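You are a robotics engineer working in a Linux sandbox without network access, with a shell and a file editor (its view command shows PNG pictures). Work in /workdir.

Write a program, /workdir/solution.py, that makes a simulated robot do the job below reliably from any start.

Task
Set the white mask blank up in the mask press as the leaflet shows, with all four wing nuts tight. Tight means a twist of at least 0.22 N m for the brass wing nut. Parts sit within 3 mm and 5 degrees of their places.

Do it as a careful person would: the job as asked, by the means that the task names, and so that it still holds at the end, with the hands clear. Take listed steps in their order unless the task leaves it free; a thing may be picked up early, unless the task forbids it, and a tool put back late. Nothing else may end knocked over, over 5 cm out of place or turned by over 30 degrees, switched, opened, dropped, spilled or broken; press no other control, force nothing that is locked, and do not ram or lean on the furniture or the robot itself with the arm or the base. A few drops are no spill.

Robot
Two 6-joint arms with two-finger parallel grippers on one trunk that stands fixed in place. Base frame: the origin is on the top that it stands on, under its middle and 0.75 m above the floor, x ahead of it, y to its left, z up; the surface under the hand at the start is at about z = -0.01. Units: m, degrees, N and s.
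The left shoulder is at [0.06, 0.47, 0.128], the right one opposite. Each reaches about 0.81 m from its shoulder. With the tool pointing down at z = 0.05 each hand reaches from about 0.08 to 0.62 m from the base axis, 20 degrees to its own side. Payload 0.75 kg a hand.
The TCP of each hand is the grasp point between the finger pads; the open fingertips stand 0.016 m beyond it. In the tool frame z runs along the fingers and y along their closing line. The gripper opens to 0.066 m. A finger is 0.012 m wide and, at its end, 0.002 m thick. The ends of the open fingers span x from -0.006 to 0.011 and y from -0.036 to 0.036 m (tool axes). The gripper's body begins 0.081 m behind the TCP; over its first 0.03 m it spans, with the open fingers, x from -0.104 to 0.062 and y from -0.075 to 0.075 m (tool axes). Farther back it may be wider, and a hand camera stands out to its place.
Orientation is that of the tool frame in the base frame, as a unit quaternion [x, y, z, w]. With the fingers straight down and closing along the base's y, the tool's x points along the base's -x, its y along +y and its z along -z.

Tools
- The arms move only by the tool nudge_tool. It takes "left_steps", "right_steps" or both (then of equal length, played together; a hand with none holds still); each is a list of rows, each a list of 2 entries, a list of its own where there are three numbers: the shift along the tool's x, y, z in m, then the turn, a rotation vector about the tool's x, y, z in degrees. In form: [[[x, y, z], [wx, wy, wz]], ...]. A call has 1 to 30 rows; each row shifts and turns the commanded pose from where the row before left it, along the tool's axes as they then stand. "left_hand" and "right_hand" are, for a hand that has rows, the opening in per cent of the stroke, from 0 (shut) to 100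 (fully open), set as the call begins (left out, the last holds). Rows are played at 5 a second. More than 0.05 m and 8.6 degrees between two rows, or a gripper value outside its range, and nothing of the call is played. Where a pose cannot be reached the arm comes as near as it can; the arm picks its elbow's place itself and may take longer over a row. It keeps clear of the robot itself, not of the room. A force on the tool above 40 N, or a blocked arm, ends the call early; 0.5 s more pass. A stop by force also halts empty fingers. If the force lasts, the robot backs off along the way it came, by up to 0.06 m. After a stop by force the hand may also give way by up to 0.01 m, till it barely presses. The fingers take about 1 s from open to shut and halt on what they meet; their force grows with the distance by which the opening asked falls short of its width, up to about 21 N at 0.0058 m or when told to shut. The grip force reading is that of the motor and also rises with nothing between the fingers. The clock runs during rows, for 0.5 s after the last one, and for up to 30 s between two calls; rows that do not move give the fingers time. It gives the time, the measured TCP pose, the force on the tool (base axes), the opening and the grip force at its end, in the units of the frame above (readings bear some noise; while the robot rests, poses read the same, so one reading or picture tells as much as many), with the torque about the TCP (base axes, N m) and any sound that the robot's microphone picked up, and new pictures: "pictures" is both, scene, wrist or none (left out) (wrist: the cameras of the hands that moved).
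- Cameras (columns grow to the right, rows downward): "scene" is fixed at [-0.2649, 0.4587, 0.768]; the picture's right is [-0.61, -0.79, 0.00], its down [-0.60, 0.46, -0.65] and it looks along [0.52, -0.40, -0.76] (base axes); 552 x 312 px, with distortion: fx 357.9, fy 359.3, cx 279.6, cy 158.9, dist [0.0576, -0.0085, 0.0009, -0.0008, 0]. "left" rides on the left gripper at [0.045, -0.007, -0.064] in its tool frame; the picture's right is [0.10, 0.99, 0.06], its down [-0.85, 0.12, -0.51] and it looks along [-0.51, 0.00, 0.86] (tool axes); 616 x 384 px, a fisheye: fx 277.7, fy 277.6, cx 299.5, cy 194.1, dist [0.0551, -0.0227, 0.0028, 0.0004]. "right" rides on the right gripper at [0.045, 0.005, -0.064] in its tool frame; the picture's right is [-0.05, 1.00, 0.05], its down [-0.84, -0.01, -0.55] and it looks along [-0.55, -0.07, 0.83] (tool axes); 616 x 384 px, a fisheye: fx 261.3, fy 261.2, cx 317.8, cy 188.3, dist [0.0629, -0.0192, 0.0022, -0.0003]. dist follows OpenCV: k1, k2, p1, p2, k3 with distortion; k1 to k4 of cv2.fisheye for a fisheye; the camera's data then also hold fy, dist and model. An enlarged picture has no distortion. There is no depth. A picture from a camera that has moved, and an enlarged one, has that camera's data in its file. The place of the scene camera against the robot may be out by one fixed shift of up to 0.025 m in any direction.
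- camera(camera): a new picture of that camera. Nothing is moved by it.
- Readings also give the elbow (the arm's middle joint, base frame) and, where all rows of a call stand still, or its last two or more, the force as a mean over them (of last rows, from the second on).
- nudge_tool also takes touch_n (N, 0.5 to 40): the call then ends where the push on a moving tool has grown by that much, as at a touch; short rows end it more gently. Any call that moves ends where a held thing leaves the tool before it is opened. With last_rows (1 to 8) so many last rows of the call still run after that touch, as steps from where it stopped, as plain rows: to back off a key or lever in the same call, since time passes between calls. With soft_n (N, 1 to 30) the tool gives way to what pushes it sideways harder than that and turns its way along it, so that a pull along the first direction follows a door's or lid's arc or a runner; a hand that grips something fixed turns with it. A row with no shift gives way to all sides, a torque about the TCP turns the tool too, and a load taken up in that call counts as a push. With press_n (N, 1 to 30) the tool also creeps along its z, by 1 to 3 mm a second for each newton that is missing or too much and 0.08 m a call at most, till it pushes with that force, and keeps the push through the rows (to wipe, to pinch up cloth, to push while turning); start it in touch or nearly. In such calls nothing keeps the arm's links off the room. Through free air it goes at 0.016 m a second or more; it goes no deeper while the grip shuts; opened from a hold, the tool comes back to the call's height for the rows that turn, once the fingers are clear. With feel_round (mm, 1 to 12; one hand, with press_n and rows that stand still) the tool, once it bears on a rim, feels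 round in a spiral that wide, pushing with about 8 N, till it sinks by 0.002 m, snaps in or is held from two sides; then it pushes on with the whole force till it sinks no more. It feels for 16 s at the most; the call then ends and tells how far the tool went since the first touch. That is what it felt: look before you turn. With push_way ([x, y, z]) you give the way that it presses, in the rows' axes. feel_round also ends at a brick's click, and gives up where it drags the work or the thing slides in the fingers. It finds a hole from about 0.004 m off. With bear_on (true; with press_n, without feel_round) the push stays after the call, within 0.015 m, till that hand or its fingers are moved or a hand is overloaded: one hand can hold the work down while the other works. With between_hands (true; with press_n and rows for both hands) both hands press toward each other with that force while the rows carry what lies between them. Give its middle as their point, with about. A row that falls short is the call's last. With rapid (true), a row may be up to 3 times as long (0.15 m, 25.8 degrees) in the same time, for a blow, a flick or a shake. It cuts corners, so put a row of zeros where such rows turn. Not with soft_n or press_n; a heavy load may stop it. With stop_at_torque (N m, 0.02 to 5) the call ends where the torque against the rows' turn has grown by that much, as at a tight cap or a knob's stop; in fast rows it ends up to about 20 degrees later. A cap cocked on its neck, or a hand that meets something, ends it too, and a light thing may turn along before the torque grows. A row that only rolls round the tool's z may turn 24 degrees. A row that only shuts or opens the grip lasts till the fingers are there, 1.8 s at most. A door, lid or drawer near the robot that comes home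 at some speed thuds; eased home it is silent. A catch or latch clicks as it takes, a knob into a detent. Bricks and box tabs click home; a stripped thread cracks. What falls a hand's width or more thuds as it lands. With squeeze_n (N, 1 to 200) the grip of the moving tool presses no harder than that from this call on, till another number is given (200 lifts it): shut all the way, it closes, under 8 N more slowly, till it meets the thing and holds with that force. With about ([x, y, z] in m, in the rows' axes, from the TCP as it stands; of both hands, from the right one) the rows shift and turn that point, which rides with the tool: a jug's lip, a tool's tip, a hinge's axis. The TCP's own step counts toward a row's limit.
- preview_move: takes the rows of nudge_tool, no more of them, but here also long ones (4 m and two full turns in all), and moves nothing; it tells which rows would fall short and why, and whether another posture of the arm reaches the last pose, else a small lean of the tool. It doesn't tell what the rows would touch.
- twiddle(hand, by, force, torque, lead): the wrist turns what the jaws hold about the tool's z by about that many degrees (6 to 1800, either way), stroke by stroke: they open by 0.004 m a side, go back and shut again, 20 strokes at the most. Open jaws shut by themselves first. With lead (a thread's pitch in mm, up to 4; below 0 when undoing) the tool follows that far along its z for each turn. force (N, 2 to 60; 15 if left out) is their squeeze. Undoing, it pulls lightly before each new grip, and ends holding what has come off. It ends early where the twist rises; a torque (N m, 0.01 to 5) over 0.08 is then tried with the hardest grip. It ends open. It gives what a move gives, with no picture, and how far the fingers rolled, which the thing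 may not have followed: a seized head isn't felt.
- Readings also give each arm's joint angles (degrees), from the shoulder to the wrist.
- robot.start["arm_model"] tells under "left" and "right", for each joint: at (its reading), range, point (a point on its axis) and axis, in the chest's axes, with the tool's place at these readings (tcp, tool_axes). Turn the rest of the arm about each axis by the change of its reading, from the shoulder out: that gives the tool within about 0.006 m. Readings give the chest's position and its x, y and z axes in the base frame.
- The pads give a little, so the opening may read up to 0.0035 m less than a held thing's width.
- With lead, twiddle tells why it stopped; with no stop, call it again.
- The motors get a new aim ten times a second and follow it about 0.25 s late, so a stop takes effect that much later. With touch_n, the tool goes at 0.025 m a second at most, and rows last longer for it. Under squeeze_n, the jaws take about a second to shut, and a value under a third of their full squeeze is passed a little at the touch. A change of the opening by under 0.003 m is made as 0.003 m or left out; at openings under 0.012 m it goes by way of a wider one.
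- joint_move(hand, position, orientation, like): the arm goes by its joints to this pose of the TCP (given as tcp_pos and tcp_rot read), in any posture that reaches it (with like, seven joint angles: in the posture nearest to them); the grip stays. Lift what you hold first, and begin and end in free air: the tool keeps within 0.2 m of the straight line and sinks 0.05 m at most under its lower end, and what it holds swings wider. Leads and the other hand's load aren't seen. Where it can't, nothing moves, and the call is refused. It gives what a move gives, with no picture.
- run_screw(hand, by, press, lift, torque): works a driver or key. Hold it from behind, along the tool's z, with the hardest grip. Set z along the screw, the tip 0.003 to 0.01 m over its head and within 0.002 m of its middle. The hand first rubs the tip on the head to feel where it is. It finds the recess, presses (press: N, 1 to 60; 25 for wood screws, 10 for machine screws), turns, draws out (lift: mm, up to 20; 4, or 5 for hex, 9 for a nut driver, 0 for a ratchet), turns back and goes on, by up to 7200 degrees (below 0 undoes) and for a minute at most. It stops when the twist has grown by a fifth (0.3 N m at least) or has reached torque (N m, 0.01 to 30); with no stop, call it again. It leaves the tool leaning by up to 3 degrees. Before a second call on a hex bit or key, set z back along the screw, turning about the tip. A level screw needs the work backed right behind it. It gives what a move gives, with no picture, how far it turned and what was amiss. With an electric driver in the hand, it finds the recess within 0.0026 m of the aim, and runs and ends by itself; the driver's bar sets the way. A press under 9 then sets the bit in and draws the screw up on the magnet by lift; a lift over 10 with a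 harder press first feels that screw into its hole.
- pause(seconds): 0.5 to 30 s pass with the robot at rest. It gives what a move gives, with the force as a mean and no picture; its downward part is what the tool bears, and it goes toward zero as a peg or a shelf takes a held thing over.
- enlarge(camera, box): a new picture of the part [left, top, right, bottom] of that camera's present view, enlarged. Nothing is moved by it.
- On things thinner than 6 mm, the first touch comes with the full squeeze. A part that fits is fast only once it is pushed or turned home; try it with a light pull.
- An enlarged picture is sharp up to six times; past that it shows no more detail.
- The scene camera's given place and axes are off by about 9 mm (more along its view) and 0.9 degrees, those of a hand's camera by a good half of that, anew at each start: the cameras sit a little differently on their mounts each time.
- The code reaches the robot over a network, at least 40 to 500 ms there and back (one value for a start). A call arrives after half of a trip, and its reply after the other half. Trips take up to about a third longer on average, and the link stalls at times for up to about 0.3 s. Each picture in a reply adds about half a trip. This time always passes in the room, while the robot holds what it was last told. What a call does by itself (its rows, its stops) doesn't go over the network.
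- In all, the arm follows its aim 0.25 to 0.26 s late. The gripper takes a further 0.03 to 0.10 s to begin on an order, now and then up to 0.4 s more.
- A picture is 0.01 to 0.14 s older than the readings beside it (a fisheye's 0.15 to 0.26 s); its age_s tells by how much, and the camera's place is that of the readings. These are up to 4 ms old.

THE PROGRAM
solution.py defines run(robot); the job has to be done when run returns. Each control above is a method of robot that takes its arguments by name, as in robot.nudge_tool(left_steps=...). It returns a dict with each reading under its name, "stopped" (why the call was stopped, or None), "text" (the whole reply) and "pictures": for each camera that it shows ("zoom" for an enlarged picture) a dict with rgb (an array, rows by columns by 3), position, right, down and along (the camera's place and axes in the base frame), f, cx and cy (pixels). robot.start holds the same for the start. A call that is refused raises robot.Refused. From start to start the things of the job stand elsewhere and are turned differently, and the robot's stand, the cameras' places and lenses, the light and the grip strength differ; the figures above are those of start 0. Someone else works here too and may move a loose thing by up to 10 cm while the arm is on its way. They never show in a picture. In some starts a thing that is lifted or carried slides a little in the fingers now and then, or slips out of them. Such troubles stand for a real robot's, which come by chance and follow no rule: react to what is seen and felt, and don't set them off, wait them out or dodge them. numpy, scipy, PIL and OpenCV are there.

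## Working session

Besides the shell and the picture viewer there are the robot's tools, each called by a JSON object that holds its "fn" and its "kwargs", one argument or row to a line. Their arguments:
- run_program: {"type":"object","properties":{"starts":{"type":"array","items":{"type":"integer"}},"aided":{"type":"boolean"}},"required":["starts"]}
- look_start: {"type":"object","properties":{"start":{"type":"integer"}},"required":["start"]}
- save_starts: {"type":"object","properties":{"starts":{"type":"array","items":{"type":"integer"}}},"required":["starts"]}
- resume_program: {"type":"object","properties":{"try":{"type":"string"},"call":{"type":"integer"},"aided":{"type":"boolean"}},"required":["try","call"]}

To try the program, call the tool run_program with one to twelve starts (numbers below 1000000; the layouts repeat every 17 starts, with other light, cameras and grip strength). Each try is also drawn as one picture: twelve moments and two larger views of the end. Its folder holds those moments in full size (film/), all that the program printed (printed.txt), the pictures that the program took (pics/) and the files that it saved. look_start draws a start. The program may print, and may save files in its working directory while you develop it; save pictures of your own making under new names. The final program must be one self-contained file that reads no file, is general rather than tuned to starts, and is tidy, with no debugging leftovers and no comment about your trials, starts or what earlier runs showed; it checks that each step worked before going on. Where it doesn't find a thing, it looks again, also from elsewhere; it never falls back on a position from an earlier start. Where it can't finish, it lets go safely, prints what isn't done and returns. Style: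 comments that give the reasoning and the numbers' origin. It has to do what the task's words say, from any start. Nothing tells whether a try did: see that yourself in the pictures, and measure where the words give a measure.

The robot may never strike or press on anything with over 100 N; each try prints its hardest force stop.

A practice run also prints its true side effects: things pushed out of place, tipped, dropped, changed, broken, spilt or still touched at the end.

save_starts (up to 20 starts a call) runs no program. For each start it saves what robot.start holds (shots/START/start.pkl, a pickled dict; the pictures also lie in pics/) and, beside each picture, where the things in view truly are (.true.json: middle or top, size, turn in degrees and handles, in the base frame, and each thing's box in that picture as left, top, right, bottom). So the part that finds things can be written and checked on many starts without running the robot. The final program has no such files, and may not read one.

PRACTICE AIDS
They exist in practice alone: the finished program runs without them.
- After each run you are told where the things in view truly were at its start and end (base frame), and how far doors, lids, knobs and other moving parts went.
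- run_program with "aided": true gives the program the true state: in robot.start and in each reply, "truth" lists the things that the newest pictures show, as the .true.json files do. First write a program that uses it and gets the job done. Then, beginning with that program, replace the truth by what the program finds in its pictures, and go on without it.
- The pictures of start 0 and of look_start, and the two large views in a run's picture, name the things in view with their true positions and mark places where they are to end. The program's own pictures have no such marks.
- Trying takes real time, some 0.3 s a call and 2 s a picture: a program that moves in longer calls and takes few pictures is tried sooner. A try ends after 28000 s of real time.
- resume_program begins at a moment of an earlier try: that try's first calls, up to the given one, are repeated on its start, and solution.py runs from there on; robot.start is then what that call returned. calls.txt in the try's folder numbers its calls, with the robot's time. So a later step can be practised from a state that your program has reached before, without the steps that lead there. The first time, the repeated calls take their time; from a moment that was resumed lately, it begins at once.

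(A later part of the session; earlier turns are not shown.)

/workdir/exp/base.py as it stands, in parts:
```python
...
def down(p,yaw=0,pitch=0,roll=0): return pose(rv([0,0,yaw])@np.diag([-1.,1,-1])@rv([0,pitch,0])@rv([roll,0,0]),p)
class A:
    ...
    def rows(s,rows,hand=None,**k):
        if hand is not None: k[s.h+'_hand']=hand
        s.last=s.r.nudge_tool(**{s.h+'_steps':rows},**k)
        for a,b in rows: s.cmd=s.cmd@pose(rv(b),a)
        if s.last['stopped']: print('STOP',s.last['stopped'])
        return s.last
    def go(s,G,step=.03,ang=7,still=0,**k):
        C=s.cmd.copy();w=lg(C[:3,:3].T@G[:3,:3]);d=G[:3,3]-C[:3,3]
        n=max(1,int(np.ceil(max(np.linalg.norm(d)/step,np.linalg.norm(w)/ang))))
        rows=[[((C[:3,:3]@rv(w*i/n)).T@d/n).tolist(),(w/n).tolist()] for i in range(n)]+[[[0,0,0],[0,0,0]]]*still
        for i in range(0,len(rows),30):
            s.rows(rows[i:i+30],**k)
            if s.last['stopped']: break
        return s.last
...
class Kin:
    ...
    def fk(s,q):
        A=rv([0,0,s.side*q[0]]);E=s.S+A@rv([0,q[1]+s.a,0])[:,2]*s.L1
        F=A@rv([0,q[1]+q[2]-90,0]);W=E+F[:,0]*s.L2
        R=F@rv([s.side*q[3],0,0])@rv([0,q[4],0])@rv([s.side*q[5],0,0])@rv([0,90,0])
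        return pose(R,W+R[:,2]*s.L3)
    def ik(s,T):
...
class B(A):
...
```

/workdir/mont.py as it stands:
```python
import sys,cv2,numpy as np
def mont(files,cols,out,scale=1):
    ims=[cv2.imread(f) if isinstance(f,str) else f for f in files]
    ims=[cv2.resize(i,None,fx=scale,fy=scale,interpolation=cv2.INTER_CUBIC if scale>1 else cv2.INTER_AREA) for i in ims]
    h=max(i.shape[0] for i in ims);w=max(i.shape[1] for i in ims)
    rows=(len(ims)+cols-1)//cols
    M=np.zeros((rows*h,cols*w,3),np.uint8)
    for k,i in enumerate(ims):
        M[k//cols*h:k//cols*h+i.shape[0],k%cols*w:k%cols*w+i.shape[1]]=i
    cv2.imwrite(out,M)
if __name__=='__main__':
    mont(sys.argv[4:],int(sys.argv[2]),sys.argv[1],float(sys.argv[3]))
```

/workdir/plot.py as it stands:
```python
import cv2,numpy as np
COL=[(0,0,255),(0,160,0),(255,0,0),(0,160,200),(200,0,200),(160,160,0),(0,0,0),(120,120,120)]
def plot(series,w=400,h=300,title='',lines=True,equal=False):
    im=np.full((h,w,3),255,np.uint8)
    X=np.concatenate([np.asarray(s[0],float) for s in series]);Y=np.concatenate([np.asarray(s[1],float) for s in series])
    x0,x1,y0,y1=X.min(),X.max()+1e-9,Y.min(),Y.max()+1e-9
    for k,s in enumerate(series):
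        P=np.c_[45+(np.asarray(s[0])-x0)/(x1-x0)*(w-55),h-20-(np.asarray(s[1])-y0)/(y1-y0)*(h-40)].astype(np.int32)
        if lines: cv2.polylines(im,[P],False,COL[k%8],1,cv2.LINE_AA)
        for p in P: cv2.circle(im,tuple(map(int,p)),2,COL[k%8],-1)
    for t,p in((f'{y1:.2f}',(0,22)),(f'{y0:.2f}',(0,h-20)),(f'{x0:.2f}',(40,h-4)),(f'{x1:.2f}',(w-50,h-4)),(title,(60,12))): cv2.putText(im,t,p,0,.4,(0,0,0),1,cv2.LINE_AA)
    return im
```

View /workdir/start0/pics/000_scene.png

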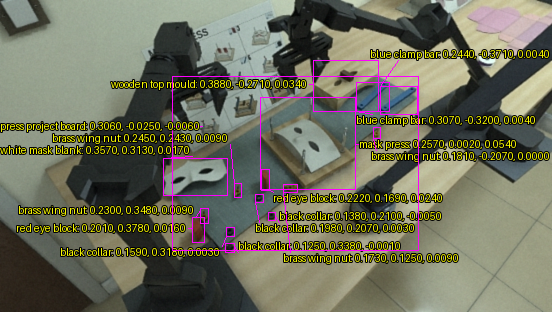

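```bash
cd /workdir && cat shots/5/pics/000_scene.true.json | head -c 3000; echo; ls shots/5 shots/5/pics; ls runs/006_start9 | head -30; cat exp/e2.py; python3 mont.py tmp/a.png 3 1 shots/5/pics/000_scene.png shots/5/pics/000_left.png shots/5/pics/000_right.png shots/9/pics/000_scene.png shots/9/pics/000_left.png shots/9/pics/000_right.png
```

```text
{"time_s": 0.0, "things": [{"name": "mask press", "centre": [0.297, 0.021, 0.063], "size": [0.233, 0.182, 0.115], "yaw": -94.0, "tilt": 0, "foot_top_z": [0.006, 0.12], "box": [249, 110, 345, 200]}, {"name": "red eye block", "centre": [0.335, 0.307, 0.032], "size": [0.041, 0.019, 0.053], "yaw": -104.0, "tilt": 0, "foot_top_z": [0.006, 0.059], "box": [238, 98, 246, 115]}, {"name": "red eye block", "centre": [0.241, 0.419, 0.023], "size": [0.041, 0.019, 0.053], "yaw": 122.0, "tilt": 0, "foot_top_z": [-0.003, 0.05], "box": [195, 100, 207, 114]}, {"name": "white mask blank", "centre": [0.463, 0.298, 0.024], "size": [0.188, 0.093, 0.046], "yaw": 172.0, "tilt": 3, "foot_top_z": [-0.003, 0.052], "box": [247, 83, 296, 114]}, {"name": "wooden top mould", "centre": [0.347, -0.269, 0.042], "size": [0.204, 0.107, 0.073], "yaw": -85.0, "tilt": 0, "foot_top_z": [0.006, 0.078], "box": [344, 166, 438, 243]}, {"name": "blue clamp bar", "centre": [0.241, -0.276, 0.012], "size": [0.02, 0.17, 0.012], "yaw": 175.0, "tilt": 0, "foot_top_z": [0.006, 0.018], "box": [339, 208, 398, 259]}, {"name": "blue clamp bar", "centre": [0.179, -0.297, 0.012], "size": [0.02, 0.17, 0.012], "yaw": 157.0, "tilt": 0, "foot_top_z": [0.006, 0.018], "box": [339, 222, 384, 288]}, {"name": "black collar", "centre": [0.161, -0.132, 0.002], "size": [0.019, 0.019, 0.01], "yaw": -158.0, "tilt": 0, "foot_top_z": [-0.003, 0.007], "box": [300, 215, 308, 223]}, {"name": "black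 collar", "centre": [0.287, 0.2, 0.011], "size": [0.019, 0.019, 0.01], "yaw": -65.0, "tilt": 0, "foot_top_z": [0.006, 0.016], "box": [251, 130, 257, 137]}, {"name": "black collar", "centre": [0.261, 0.264, 0.011], "size": [0.019, 0.019, 0.01], "yaw": 65.0, "tilt": 0, "foot_top_z": [0.006, 0.016], "box": [232, 125, 238, 131]}, {"name": "black collar", "centre": [0.447, 0.39, 0.002], "size": [0.019, 0.019, 0.01], "yaw": 108.0, "tilt": 0, "foot_top_z": [-0.003, 0.007], "box": [247, 87, 252, 92]}, {"name": "brass wing nut", "centre": [0.299, 0.242, 0.016], "size": [0.041, 0.018, 0.021], "yaw": 83.0, "tilt": 0, "foot_top_z": [0.006, 0.027], "box": [243, 119, 252, 129]}, {"name": "brass wing nut", "centre": [0.298, 0.329, 0.016], "size": [0.041, 0.018, 0.021], "yaw": -76.0, "tilt": 0, "foot_top_z": [0.006, 0.027], "box": [225, 109, 235, 116]}, {"name": "brass wing nut", "centre": [0.315, 0.364, 0.016], "size": [0.041, 0.018, 0.021], "yaw": -167.0, "tilt": 0, "foot_top_z": [0.006, 0.027], "box": [224, 101, 231, 110]}, {"name": "brass wing nut", "centre": [0.206, -0.18, 0.016], "size": [0.041, 0.018, 0.021], "yaw": -8.0, "tilt": 0, "foot_top_z": [0.006, 0.027], "box": [323, 211, 336, 222]}, {"name": "press project board", "centre": [0.316, -0.001, 0.001], "size": [0.757, 0.254, 0.009], "yaw": -94.0, "tilt": 0, "foot_top_z": [-0.003, 0.006], "box": [203, 91, 440, 280]}]}
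shots/5:
pics
start.pkl

shots/5/pics:
000_left.json
000_left.png
000_left.true.json
000_right.json
000_right.png
000_right.true.json
000_scene.json
000_scene.png
000_scene.true.json
bar0_right.pkl
bar0_right.png
bar0_zoom.pkl
bar0_zoom.png
bar1_right.pkl
bar1_right.png
bar1_zoom.pkl
bar1_zoom.png
bar2_right.pkl
bar2_right.png
bar2_zoom.pkl
bar2_zoom.png
bar3_right.pkl
bar3_right.png
bar3_zoom.pkl
bar3_zoom.png
bar4_right.pkl
bar4_right.png
bar4_zoom.pkl
bar4_zoom.png
bar5_right.pkl
bar5_right.png
bar5_zoom.pkl
bar5_zoom.png
block0_left.pkl
block0_left.png
block0_zoom.pkl
block0_zoom.png
block1_left.pkl
block1_left.png
def run(robot):
    L,R=B(robot,'left'),B(robot,'right')
    tr={}
    for t in robot.start['truth']: tr.setdefault(t['name'],[]).append(t)
    for a in(L,R):
        print(vars(a.k),(a.k.fk(a.q)-a.T)[:3,3]*1e3,a.k.ik(a.T)-a.q)
    log=[]
    for a,p in((L,[.3,.02,.17]),(L,[.3,.35,.12]),(R,[.3,-.25,.17])):
        G=down(p)
        a.last=robot.joint_move(hand=a.h,position=p,orientation=Rot.from_matrix(G[:3,:3]).as_quat().tolist());a.cmd=G;a.rep('jm')
        q0=a.k.ik(G)
        seq=np.r_[np.arange(0,1.51,.15),np.arange(1.5,-1.51,-.15),np.arange(-1.5,1.51,.15)]
        for d in seq:
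            a.go(a.k.fk(q0+d*np.array([1,1,1,1,1,1])));log.append((a.h,q0+d,a.q,a.T,a.last[a.h+'_wrist_force'],a.last[a.h+'_wrist_torque']))
    pickle.dump(log,open('hyst.pkl','wb'))
    R.jgo(down([.35,-.47,.25]))
    def views(a,name,X,dist,half,n=8,zmin=.075,tilts=(0,28,-20)):
        X=np.array(X);k=0
        cam=np.linalg.inv(B(robot,a.h).T)@np.r_[robot.start['pictures'][a.h]['position'],1]
        G=a.cmd.copy();G[2,3]=max(G[2,3],.17);a.go(G)
        rad=np.degrees(np.arctan2(*(X-a.k.S)[1::-1]))
        for i,yaw in enumerate(np.linspace(-165,165,n)):
          for pitch in np.roll(tilts,-i):
            G=down([0,0,0],yaw+rad,pitch);d=G[:3,:3]@rv([0,-22,0])[:,2]
            D=dist
            while 1:
                G[:3,3]=X-d*D-G[:3,:3]@cam[:3]
                if G[2,3]>zmin:break
                D+=.005
            if not a.k.ok(a.k.ik(G)) or (G@[0,0,-.15,1])[0]>.46 or G[0,3]>.46: continue
            r=a.jgo(G,still=3,pictures='wrist')
            save(f'{name}{k}',r,a)
            save(f'{name}{k}',zoom(robot,a.h,r['pictures'][a.h],X,min(190,max(52,half/D*270))),a);k+=1
            break
        print(name,k)
    views(L,'press',tr['mask press'][0]['centre'],.24,.135,14,.16)
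    views(L,'mask',tr['white mask blank'][0]['centre'],.2,.1,12,.11)
    views(L,'block',tr['red eye block'][0]['centre'],.12,.04,7,.1)
    views(L,'nut',tr['brass wing nut'][1]['centre'],.1,.026,9,.09,(-25,0,-45,25))
    views(L,'collar',tr['black collar'][1]['centre'],.1,.02,5,.09,(-25,0,-45,25))
    L.jgo(down([.3,.3,.3],0,-30))
    for w in(100,70,40,20,0):
        r=L.rows([[[0,0,0],[0,0,0]]]*3,hand=w,pictures='wrist');save(f'fing{w}',r,L);L.rep('w')
        save(f'fing{w}',zoom(robot,'left',r['pictures']['left'],L.T[:3,3],140),L)
    L.rows([[[0,0,0],[0,0,0]]]*3,hand=100)
    L.jgo(down([.3,.47,.3]))
    views(R,'mould',tr['wooden top mould'][0]['centre'],.22,.12,12,.12)
    views(R,'bar',tr['blue clamp bar'][0]['centre'],.15,.09,6,.12)
    views(R,'rpress',tr['mask press'][0]['centre'],.24,.135,14,.16)
```

View /workdir/tmp/a.png

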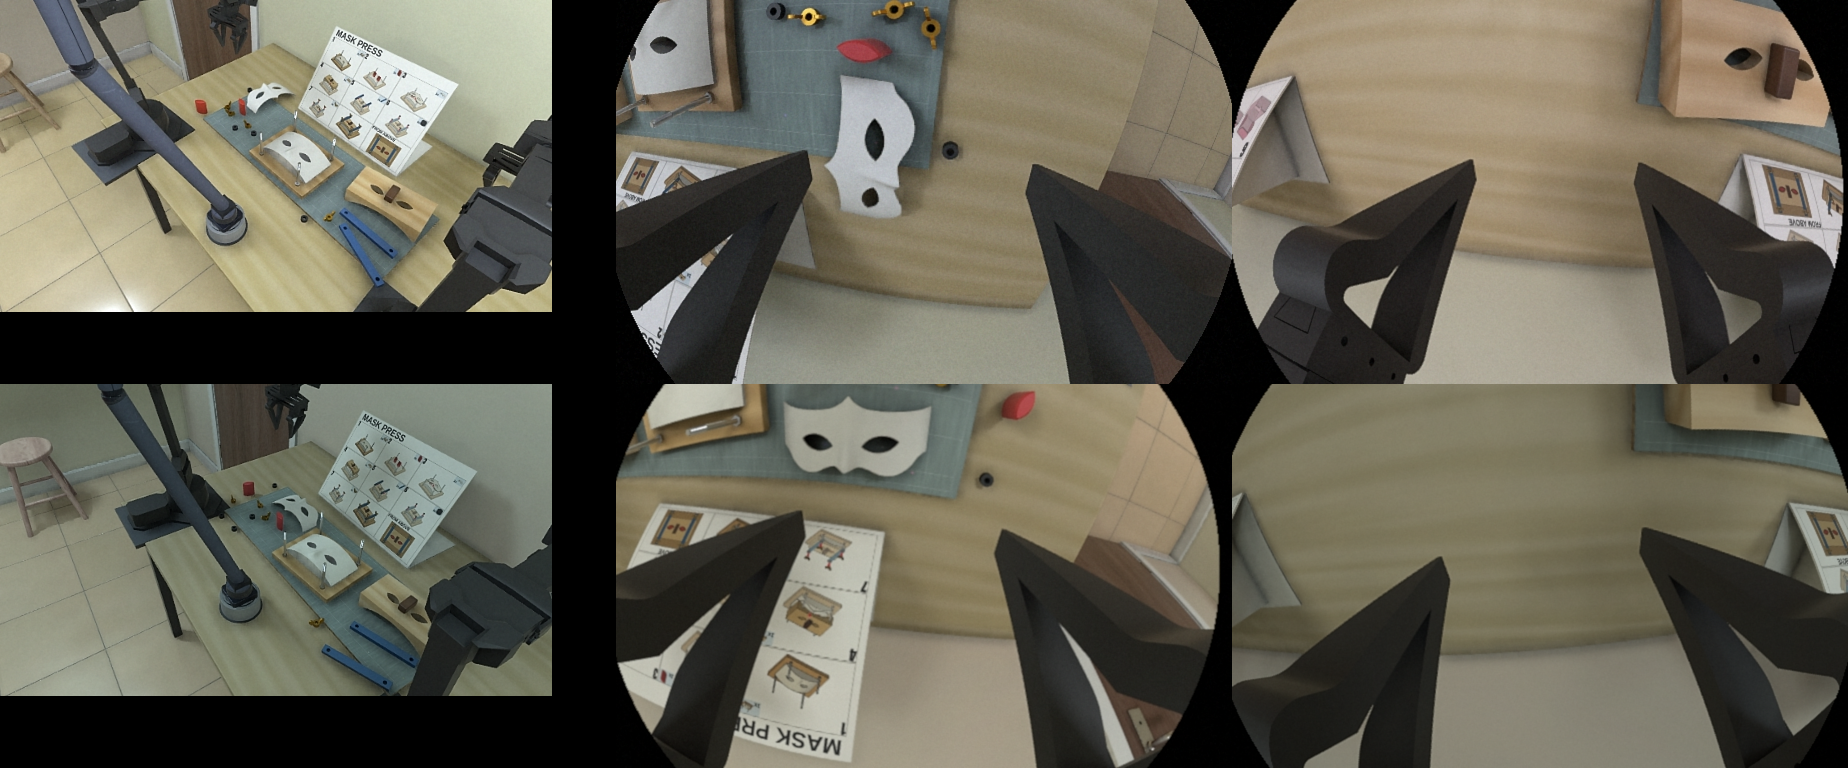

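```bash
cd /workdir && R=runs/006_start9; python3 mont.py tmp/a.png 4 0.75 $R/mask1_zoom.png $R/mask4_zoom.png $R/mask7_zoom.png $R/mask10_zoom.png $R/press1_zoom.png $R/press7_zoom.png $R/mould1_zoom.png $R/mould4_zoom.png $R/nut2_zoom.png $R/collar1_zoom.png $R/fing40_zoom.png $R/bar1_zoom.png
cat > tmp/t.py <<'E'
import pickle,json,glob,numpy as np
d=pickle.load(open('runs/006_start9/nut2_zoom.pkl','rb'))
print({k:v for k,v in d.items() if k not in('truth','read','cmd')}); print({k:v for k,v in d['read'].items() if k!='text'}); print(d['read']['text'][:900])
names={}
for s in range(17):
    T={}
    for f in glob.glob(f'shots/{s}/pics/*.true.json'):
        for t in json.load(open(f))['things']: T[(t['name'],tuple(t['centre']))]=t
    out=[]
    for t in T.values():
        if t['name'] not in('red eye block','white mask blank','wooden top mould','blue clamp bar','black collar','brass wing nut','press project board','mask press'): out.append((t['name'],t['centre'],t['size'],t['yaw']))
        if t['name']=='mask press':
            sc=t['size'][0]/.224;a=np.radians(t['yaw']);R=np.array([[np.cos(a),-np.sin(a)],[np.sin(a),np.cos(a)]])
            st=np.array([[1,1],[1,-1],[-1,1],[-1,-1]])*[76.14,68.48]*sc@R.T+np.array(t['centre'][:2])*1e3
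            z=t['foot_top_z'][1]*1e3+18+199.7-128
            ds=[min(np.hypot(np.hypot(p[0]-60,p[1]-y),z) for y in(470,-470)) for p in st]
    print(s,np.round(sorted(ds)),out)
E
./py tmp/t.py
```

```text
{'position': array([0.3455, 0.4894, 0.0983]), 'right': array([ 0.8804, -0.4649, -0.0935]), 'down': array([ 0.0137, -0.1721,  0.985 ]), 'along': array([-0.474 , -0.8685, -0.1452]), 'f': 1404.1, 'cx': 301.9, 'cy': 683.9, 'age_s': 0.19, 'hand': 'left'}
{'stopped': None, 'time_s': 254.1, 'left_tcp_pos': [0.3049, 0.4179, 0.0883], 'left_tcp_rot': [0.802, 0.457, -0.337, 0.183], 'left_wrist_force': [-8.2, -3.1, -0.1], 'left_mean force': [-7.17, -2.28, 0.41], 'left_wrist_torque': [0.23, -0.05, 0.07], 'left_width': 0.0659, 'left_gripper_force': 0.0, 'left_joint angles': [-12.1, 6.7, 0.0, 122.5, 30.8, 86.2, -144.8], 'left_elbow': [0.1519, 0.4899, 0.419], 'right_tcp_pos': [0.3482, -0.4685, 0.2443], 'right_tcp_rot': [0.002, 1.0, 0.0, -0.008], 'right_wrist_force': [-6.1, 0.3, -4.7], 'right_mean force': [-7.15, 0.88, -4.79], 'right_wrist_torque': [0.01, -0.1, -0.09], 'right_width': 0.0659, 'right_gripper_force': 0.1, 'right_joint angles': [0.3, -12.8, 0.0, 100.8, 0.1, 92.9, 0.4], 'right_elbow': [0.052, -0.4701, 0.434], "left joints allow a turn about the tool's z of": [30.0, -320.0], 'chest position': [0.0001, -0.0, 0.1281], 'chest axes': [[1.0, 0.0, 0.0], [0.0, 1.0, 0.0], [0.0, 0.0, 1.0]]}
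time_s: 254.1
left_tcp_pos: [0.3049, 0.4179, 0.0883]
left_tcp_rot: [0.802, 0.457, -0.337, 0.183]
left_wrist_force: [-8.2, -3.1, -0.1]
left_mean force: [-7.17, -2.28, 0.41]
left_wrist_torque: [0.23, -0.05, 0.07]
left_width: 0.0659
left_gripper_force: 0.0
left_joint angles: [-12.1, 6.7, 0.0, 122.5, 30.8, 86.2, -144.8]
left_elbow: [0.1519, 0.4899, 0.419]
right_tcp_pos: [0.3482, -0.4685, 0.2443]
right_tcp_rot: [0.002, 1.0, 0.0, -0.008]
right_wrist_force: [-6.1, 0.3, -4.7]
right_mean force: [-7.15, 0.88, -4.79]
right_wrist_torque: [0.01, -0.1, -0.09]
right_width: 0.0659
right_gripper_force: 0.1
right_joint angles: [0.3, -12.8, 0.0, 100.8, 0.1, 92.9, 0.4]
right_elbow: [0.052, -0.4701, 0.434]
left joints allow a turn about the tool's z of: [30.0, -320.0]
chest position: [0.0001, -0.0, 0.1281]
chest axes: [[1.0, 0.0, 0.0], [0.0, 1.0, 0.0], [0.0, 0.0, 1.0]]
0 [461. 467. 523. 526.] []
1 [401. 474. 530. 578.] []
2 [453. 509. 509. 587.] [('press leaflet', [0.586, 0.171, 0.125], [0.42, 0.193, 0.265], -84.0)]
3 [463. 463. 470. 555.] [('press leaflet', [0.564, -0.049, 0.124], [0.42, 0.193, 0.265], -99.0)]
4 [432. 477. 509. 592.] []
5 [455. 494. 532. 549.] []
6 [423. 489. 525. 592.] []
7 [454. 493. 526. 545.] []
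8 [401. 495. 506. 584.] []
9 [459. 467. 507. 526.] [('press leaflet', [0.549, 0.071, 0.132], [0.42, 0.193, 0.265], -91.0)]
10 [449. 495. 527. 538.] []
11 [423. 504. 540. 596.] []
12 [467. 488. 522. 570.] []
13 [406. 475. 532. 583.] []
14 [418. 484. 507. 547.] []
15 [390. 463. 510. 568.] []
16 [426. 502. 518. 563.] []
```

View /workdir/tmp/a.png

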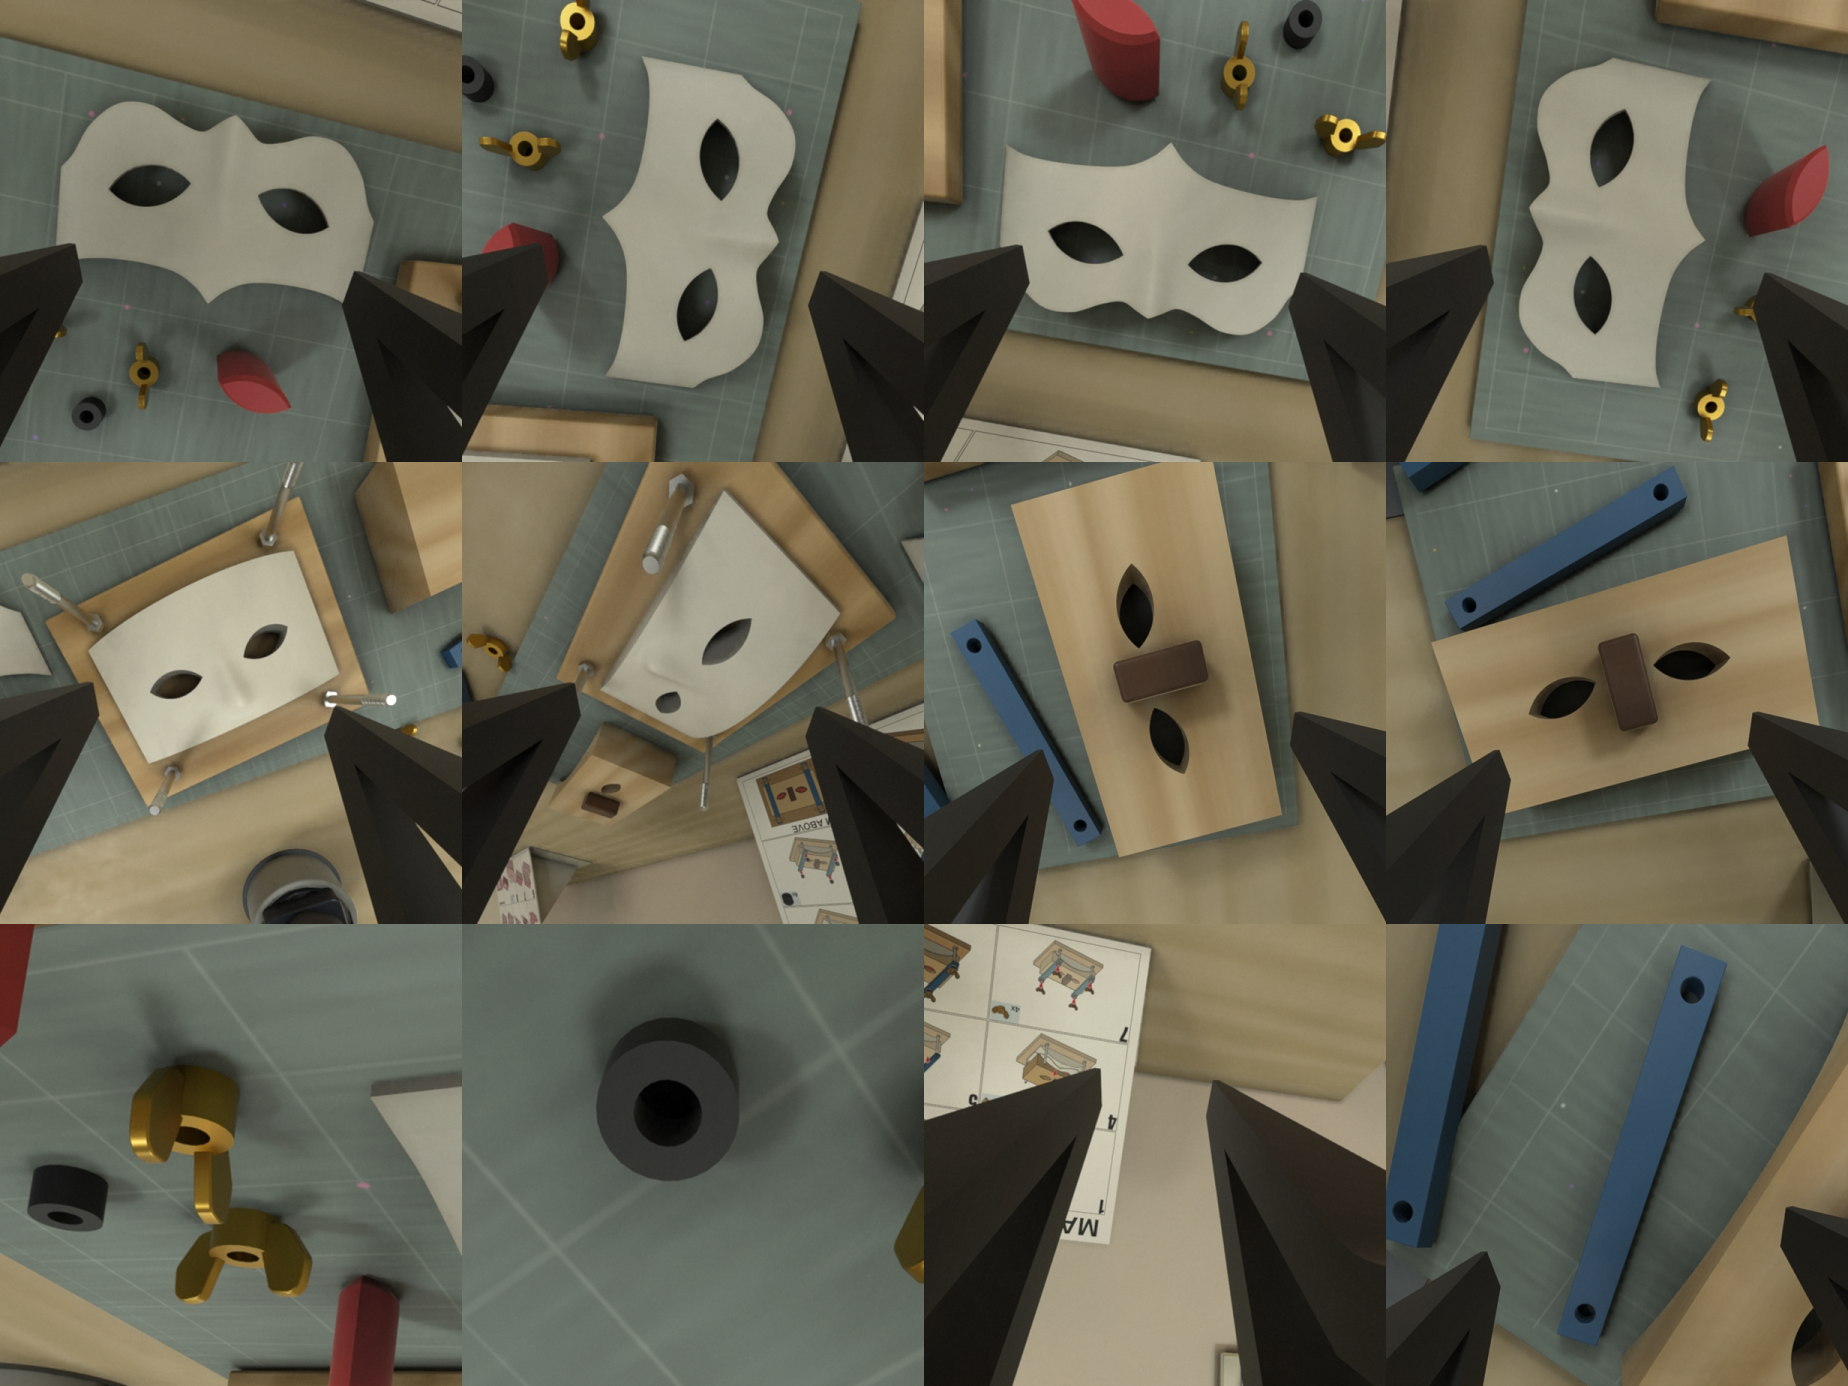

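```bash
cd /workdir && cat > exp/e4.py <<'E'
def run(robot):
    a=B(robot,'left');p=[.3,.05,.2];G=down(p)
    a.last=robot.joint_move(hand=a.h,position=p,orientation=Rot.from_matrix(G[:3,:3]).as_quat().tolist());a.cmd=G
    q0=a.k.ik(G);log=[]
    def rec(tag): log.append((tag,a.k.ik(a.cmd),a.k.ik(a.T),a.q,a.cmd.copy(),a.T,a.last[a.h+'_wrist_force'],a.last[a.h+'_wrist_torque']))
    rec('jm')
    for i in range(5): a.rows([[[0,0,0],[0,0,0]]]);rec('zero')
    a.go(a.k.fk(q0+2));rec('go')
    for i in range(5): a.rows([[[0,0,0],[0,0,0]]]);rec('zero')
    for i in range(3): a.last=robot.pause(seconds=3);rec('pause')
    for i in range(1,25): a.go(a.k.fk(q0+2+.03*i));rec('tiny')
    for i in range(1,25): a.go(a.k.fk(q0+2.72+.1*i),still=2);rec('small')
    for i in range(1,13): a.go(a.k.fk(q0+5.12-.8*i),still=2);rec('back')
    for i in range(1,13): a.go(a.k.fk(q0-4.48+.8*i));rec('fwd')
    for i in range(8): a.rows([[[0,0,0],[0,0,22.5*(-1)**i]]]*4);rec('roll')
    pickle.dump(log,open('hyst.pkl','wb'))
E
cat exp/base.py exp/e4.py > solution.py
```

```text
(no output)
```

{"fn": "run_program", "kwargs": {
  "starts": [5,9],
  "aided": true
}}

```text
start 5: the program ran to its end; ended at 123 s after 95 calls; force stops 0; side effects: none; picture: runs/008_start5/film.png
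truly, at the start (base frame, m): mask press middle [0.297, 0.021, 0.063], turned -94.0 degrees; red eye block middle [0.335, 0.307, 0.032], turned -104.0 degrees; red eye block middle [0.241, 0.419, 0.023], turned 122.0 degrees; white mask blank middle [0.463, 0.298, 0.024], turned 172.0 degrees; wooden top mould middle [0.347, -0.269, 0.042], turned -85.0 degrees; blue clamp bar middle [0.241, -0.276, 0.012], turned 175.0 degrees; blue clamp bar middle [0.179, -0.297, 0.012], turned 157.0 degrees; black collar middle [0.161, -0.132, 0.002], turned -158.0 degrees; black collar middle [0.287, 0.2, 0.011], turned -65.0 degrees; black collar middle [0.261, 0.264, 0.011], turned 65.0 degrees; black collar middle [0.447, 0.39, 0.002], turned 108.0 degrees; brass wing nut middle [0.299, 0.242, 0.016], turned 83.0 degrees; brass wing nut middle [0.298, 0.329, 0.016], turned -76.0 degrees; brass wing nut middle [0.315, 0.364, 0.016], turned -167.0 degrees; brass wing nut middle [0.206, -0.18, 0.016], turned -8.0 degrees; press project board middle [0.316, -0.001, 0.001], turned -94.0 degrees
truly, at the end (base frame, m): mask press middle [0.297, 0.021, 0.063], turned -94.0 degrees; red eye block middle [0.335, 0.307, 0.032], turned -104.0 degrees; red eye block middle [0.241, 0.419, 0.023], turned 122.0 degrees; white mask blank middle [0.463, 0.298, 0.024], turned 172.0 degrees; wooden top mould middle [0.347, -0.269, 0.042], turned -85.0 degrees; blue clamp bar middle [0.241, -0.276, 0.012], turned 175.0 degrees; blue clamp bar middle [0.179, -0.297, 0.012], turned 157.0 degrees; black collar middle [0.161, -0.132, 0.002], turned -158.0 degrees; black collar middle [0.287, 0.2, 0.011], turned -65.0 degrees; black collar middle [0.261, 0.264, 0.011], turned 65.0 degrees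; black collar middle [0.447, 0.39, 0.002], turned 108.0 degrees; brass wing nut middle [0.299, 0.242, 0.016], turned 83.0 degrees; brass wing nut middle [0.298, 0.329, 0.016], turned -76.0 degrees; brass wing nut middle [0.315, 0.364, 0.016], turned -167.0 degrees; brass wing nut middle [0.206, -0.18, 0.016], turned -8.0 degrees; press project board middle [0.316, -0.001, 0.001], turned -94.0 degrees

start 9: the program ran to its end; ended at 102 s after 95 calls; force stops 0; side effects: none; picture: runs/008_start9/film.png
truly, at the start (base frame, m): mask press middle [0.253, 0.0, 0.062], turned -84.0 degrees; red eye block middle [0.245, 0.196, 0.033], turned -100.0 degrees; red eye block middle [0.257, 0.411, 0.024], turned 161.0 degrees; white mask blank middle [0.326, 0.23, 0.03], turned 93.0 degrees; wooden top mould middle [0.306, -0.254, 0.042], turned -84.0 degrees; blue clamp bar middle [0.216, -0.28, 0.013], turned -162.0 degrees; blue clamp bar middle [0.126, -0.29, 0.011], turned -159.0 degrees; black collar middle [0.126, 0.273, 0.004], turned 96.0 degrees; black collar middle [0.198, 0.285, 0.013], turned -54.0 degrees; black collar middle [0.122, 0.351, 0.004], turned 130.0 degrees; black collar middle [0.358, 0.405, 0.004], turned 126.0 degrees; brass wing nut middle [0.231, 0.256, 0.018], turned -168.0 degrees; brass wing nut middle [0.249, 0.321, 0.018], turned 86.0 degrees; brass wing nut middle [0.192, 0.404, 0.009], turned -102.0 degrees; brass wing nut middle [0.126, -0.15, 0.009], turned 160.0 degrees; press leaflet middle [0.549, 0.071, 0.132], turned -91.0 degrees
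truly, at the end (base frame, m): mask press middle [0.253, 0.0, 0.062], turned -84.0 degrees; red eye block middle [0.245, 0.196, 0.033], turned -100.0 degrees; red eye block middle [0.257, 0.411, 0.024], turned 161.0 degrees; white mask blank middle [0.326, 0.23, 0.03], turned 93.0 degrees; wooden top mould middle [0.306, -0.254, 0.042], turned -84.0 degrees; blue clamp bar middle [0.216, -0.28, 0.013], turned -162.0 degrees; blue clamp bar middle [0.126, -0.29, 0.011], turned -159.0 degrees; black collar middle [0.126, 0.273, 0.004], turned 96.0 degrees; black collar middle [0.198, 0.285, 0.013], turned -54.0 degrees; black collar middle [0.122, 0.351, 0.004], turned 130.0 degrees; black collar middle [0.358, 0.405, 0.004], turned 126.0 degrees; brass wing nut middle [0.231, 0.256, 0.018], turned -168.0 degrees; brass wing nut middle [0.249, 0.321, 0.018], turned 86.0 degrees; brass wing nut middle [0.192, 0.404, 0.009], turned -102.0 degrees; brass wing nut middle [0.126, -0.15, 0.009], turned 160.0 degrees; press project board middle [0.268, -0.003, 0.003], turned -90.0 degrees
```

```bash
cd /workdir && cat > tmp/t.py <<'E'
import pickle,numpy as np
from plot import plot
from mont import mont
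ims=[]
for r in('008_start5','008_start9'):
    L=pickle.load(open(f'runs/{r}/hyst.pkl','rb'))
    c=np.array([l[1] for l in L]);m=np.array([l[2] for l in L]);n=np.arange(len(L))
    for j in range(6): ims.append(plot([(n,c[:,j]-m[:,j])],460,230,f'{r} j{j+1} cmd-meas'))
    e=np.array([l[5][:3,3]-l[4][:3,3] for l in L])*1e3
    ims.append(plot([(n,e[:,k]) for k in range(3)],460,230,'xyz err'))
    ims.append(plot([(n,[l[6][k] for l in L]) for k in range(3)],460,230,'F'))
mont(ims,4,'tmp/a.png')
E
./py tmp/t.py
```

```text
(no output)
```

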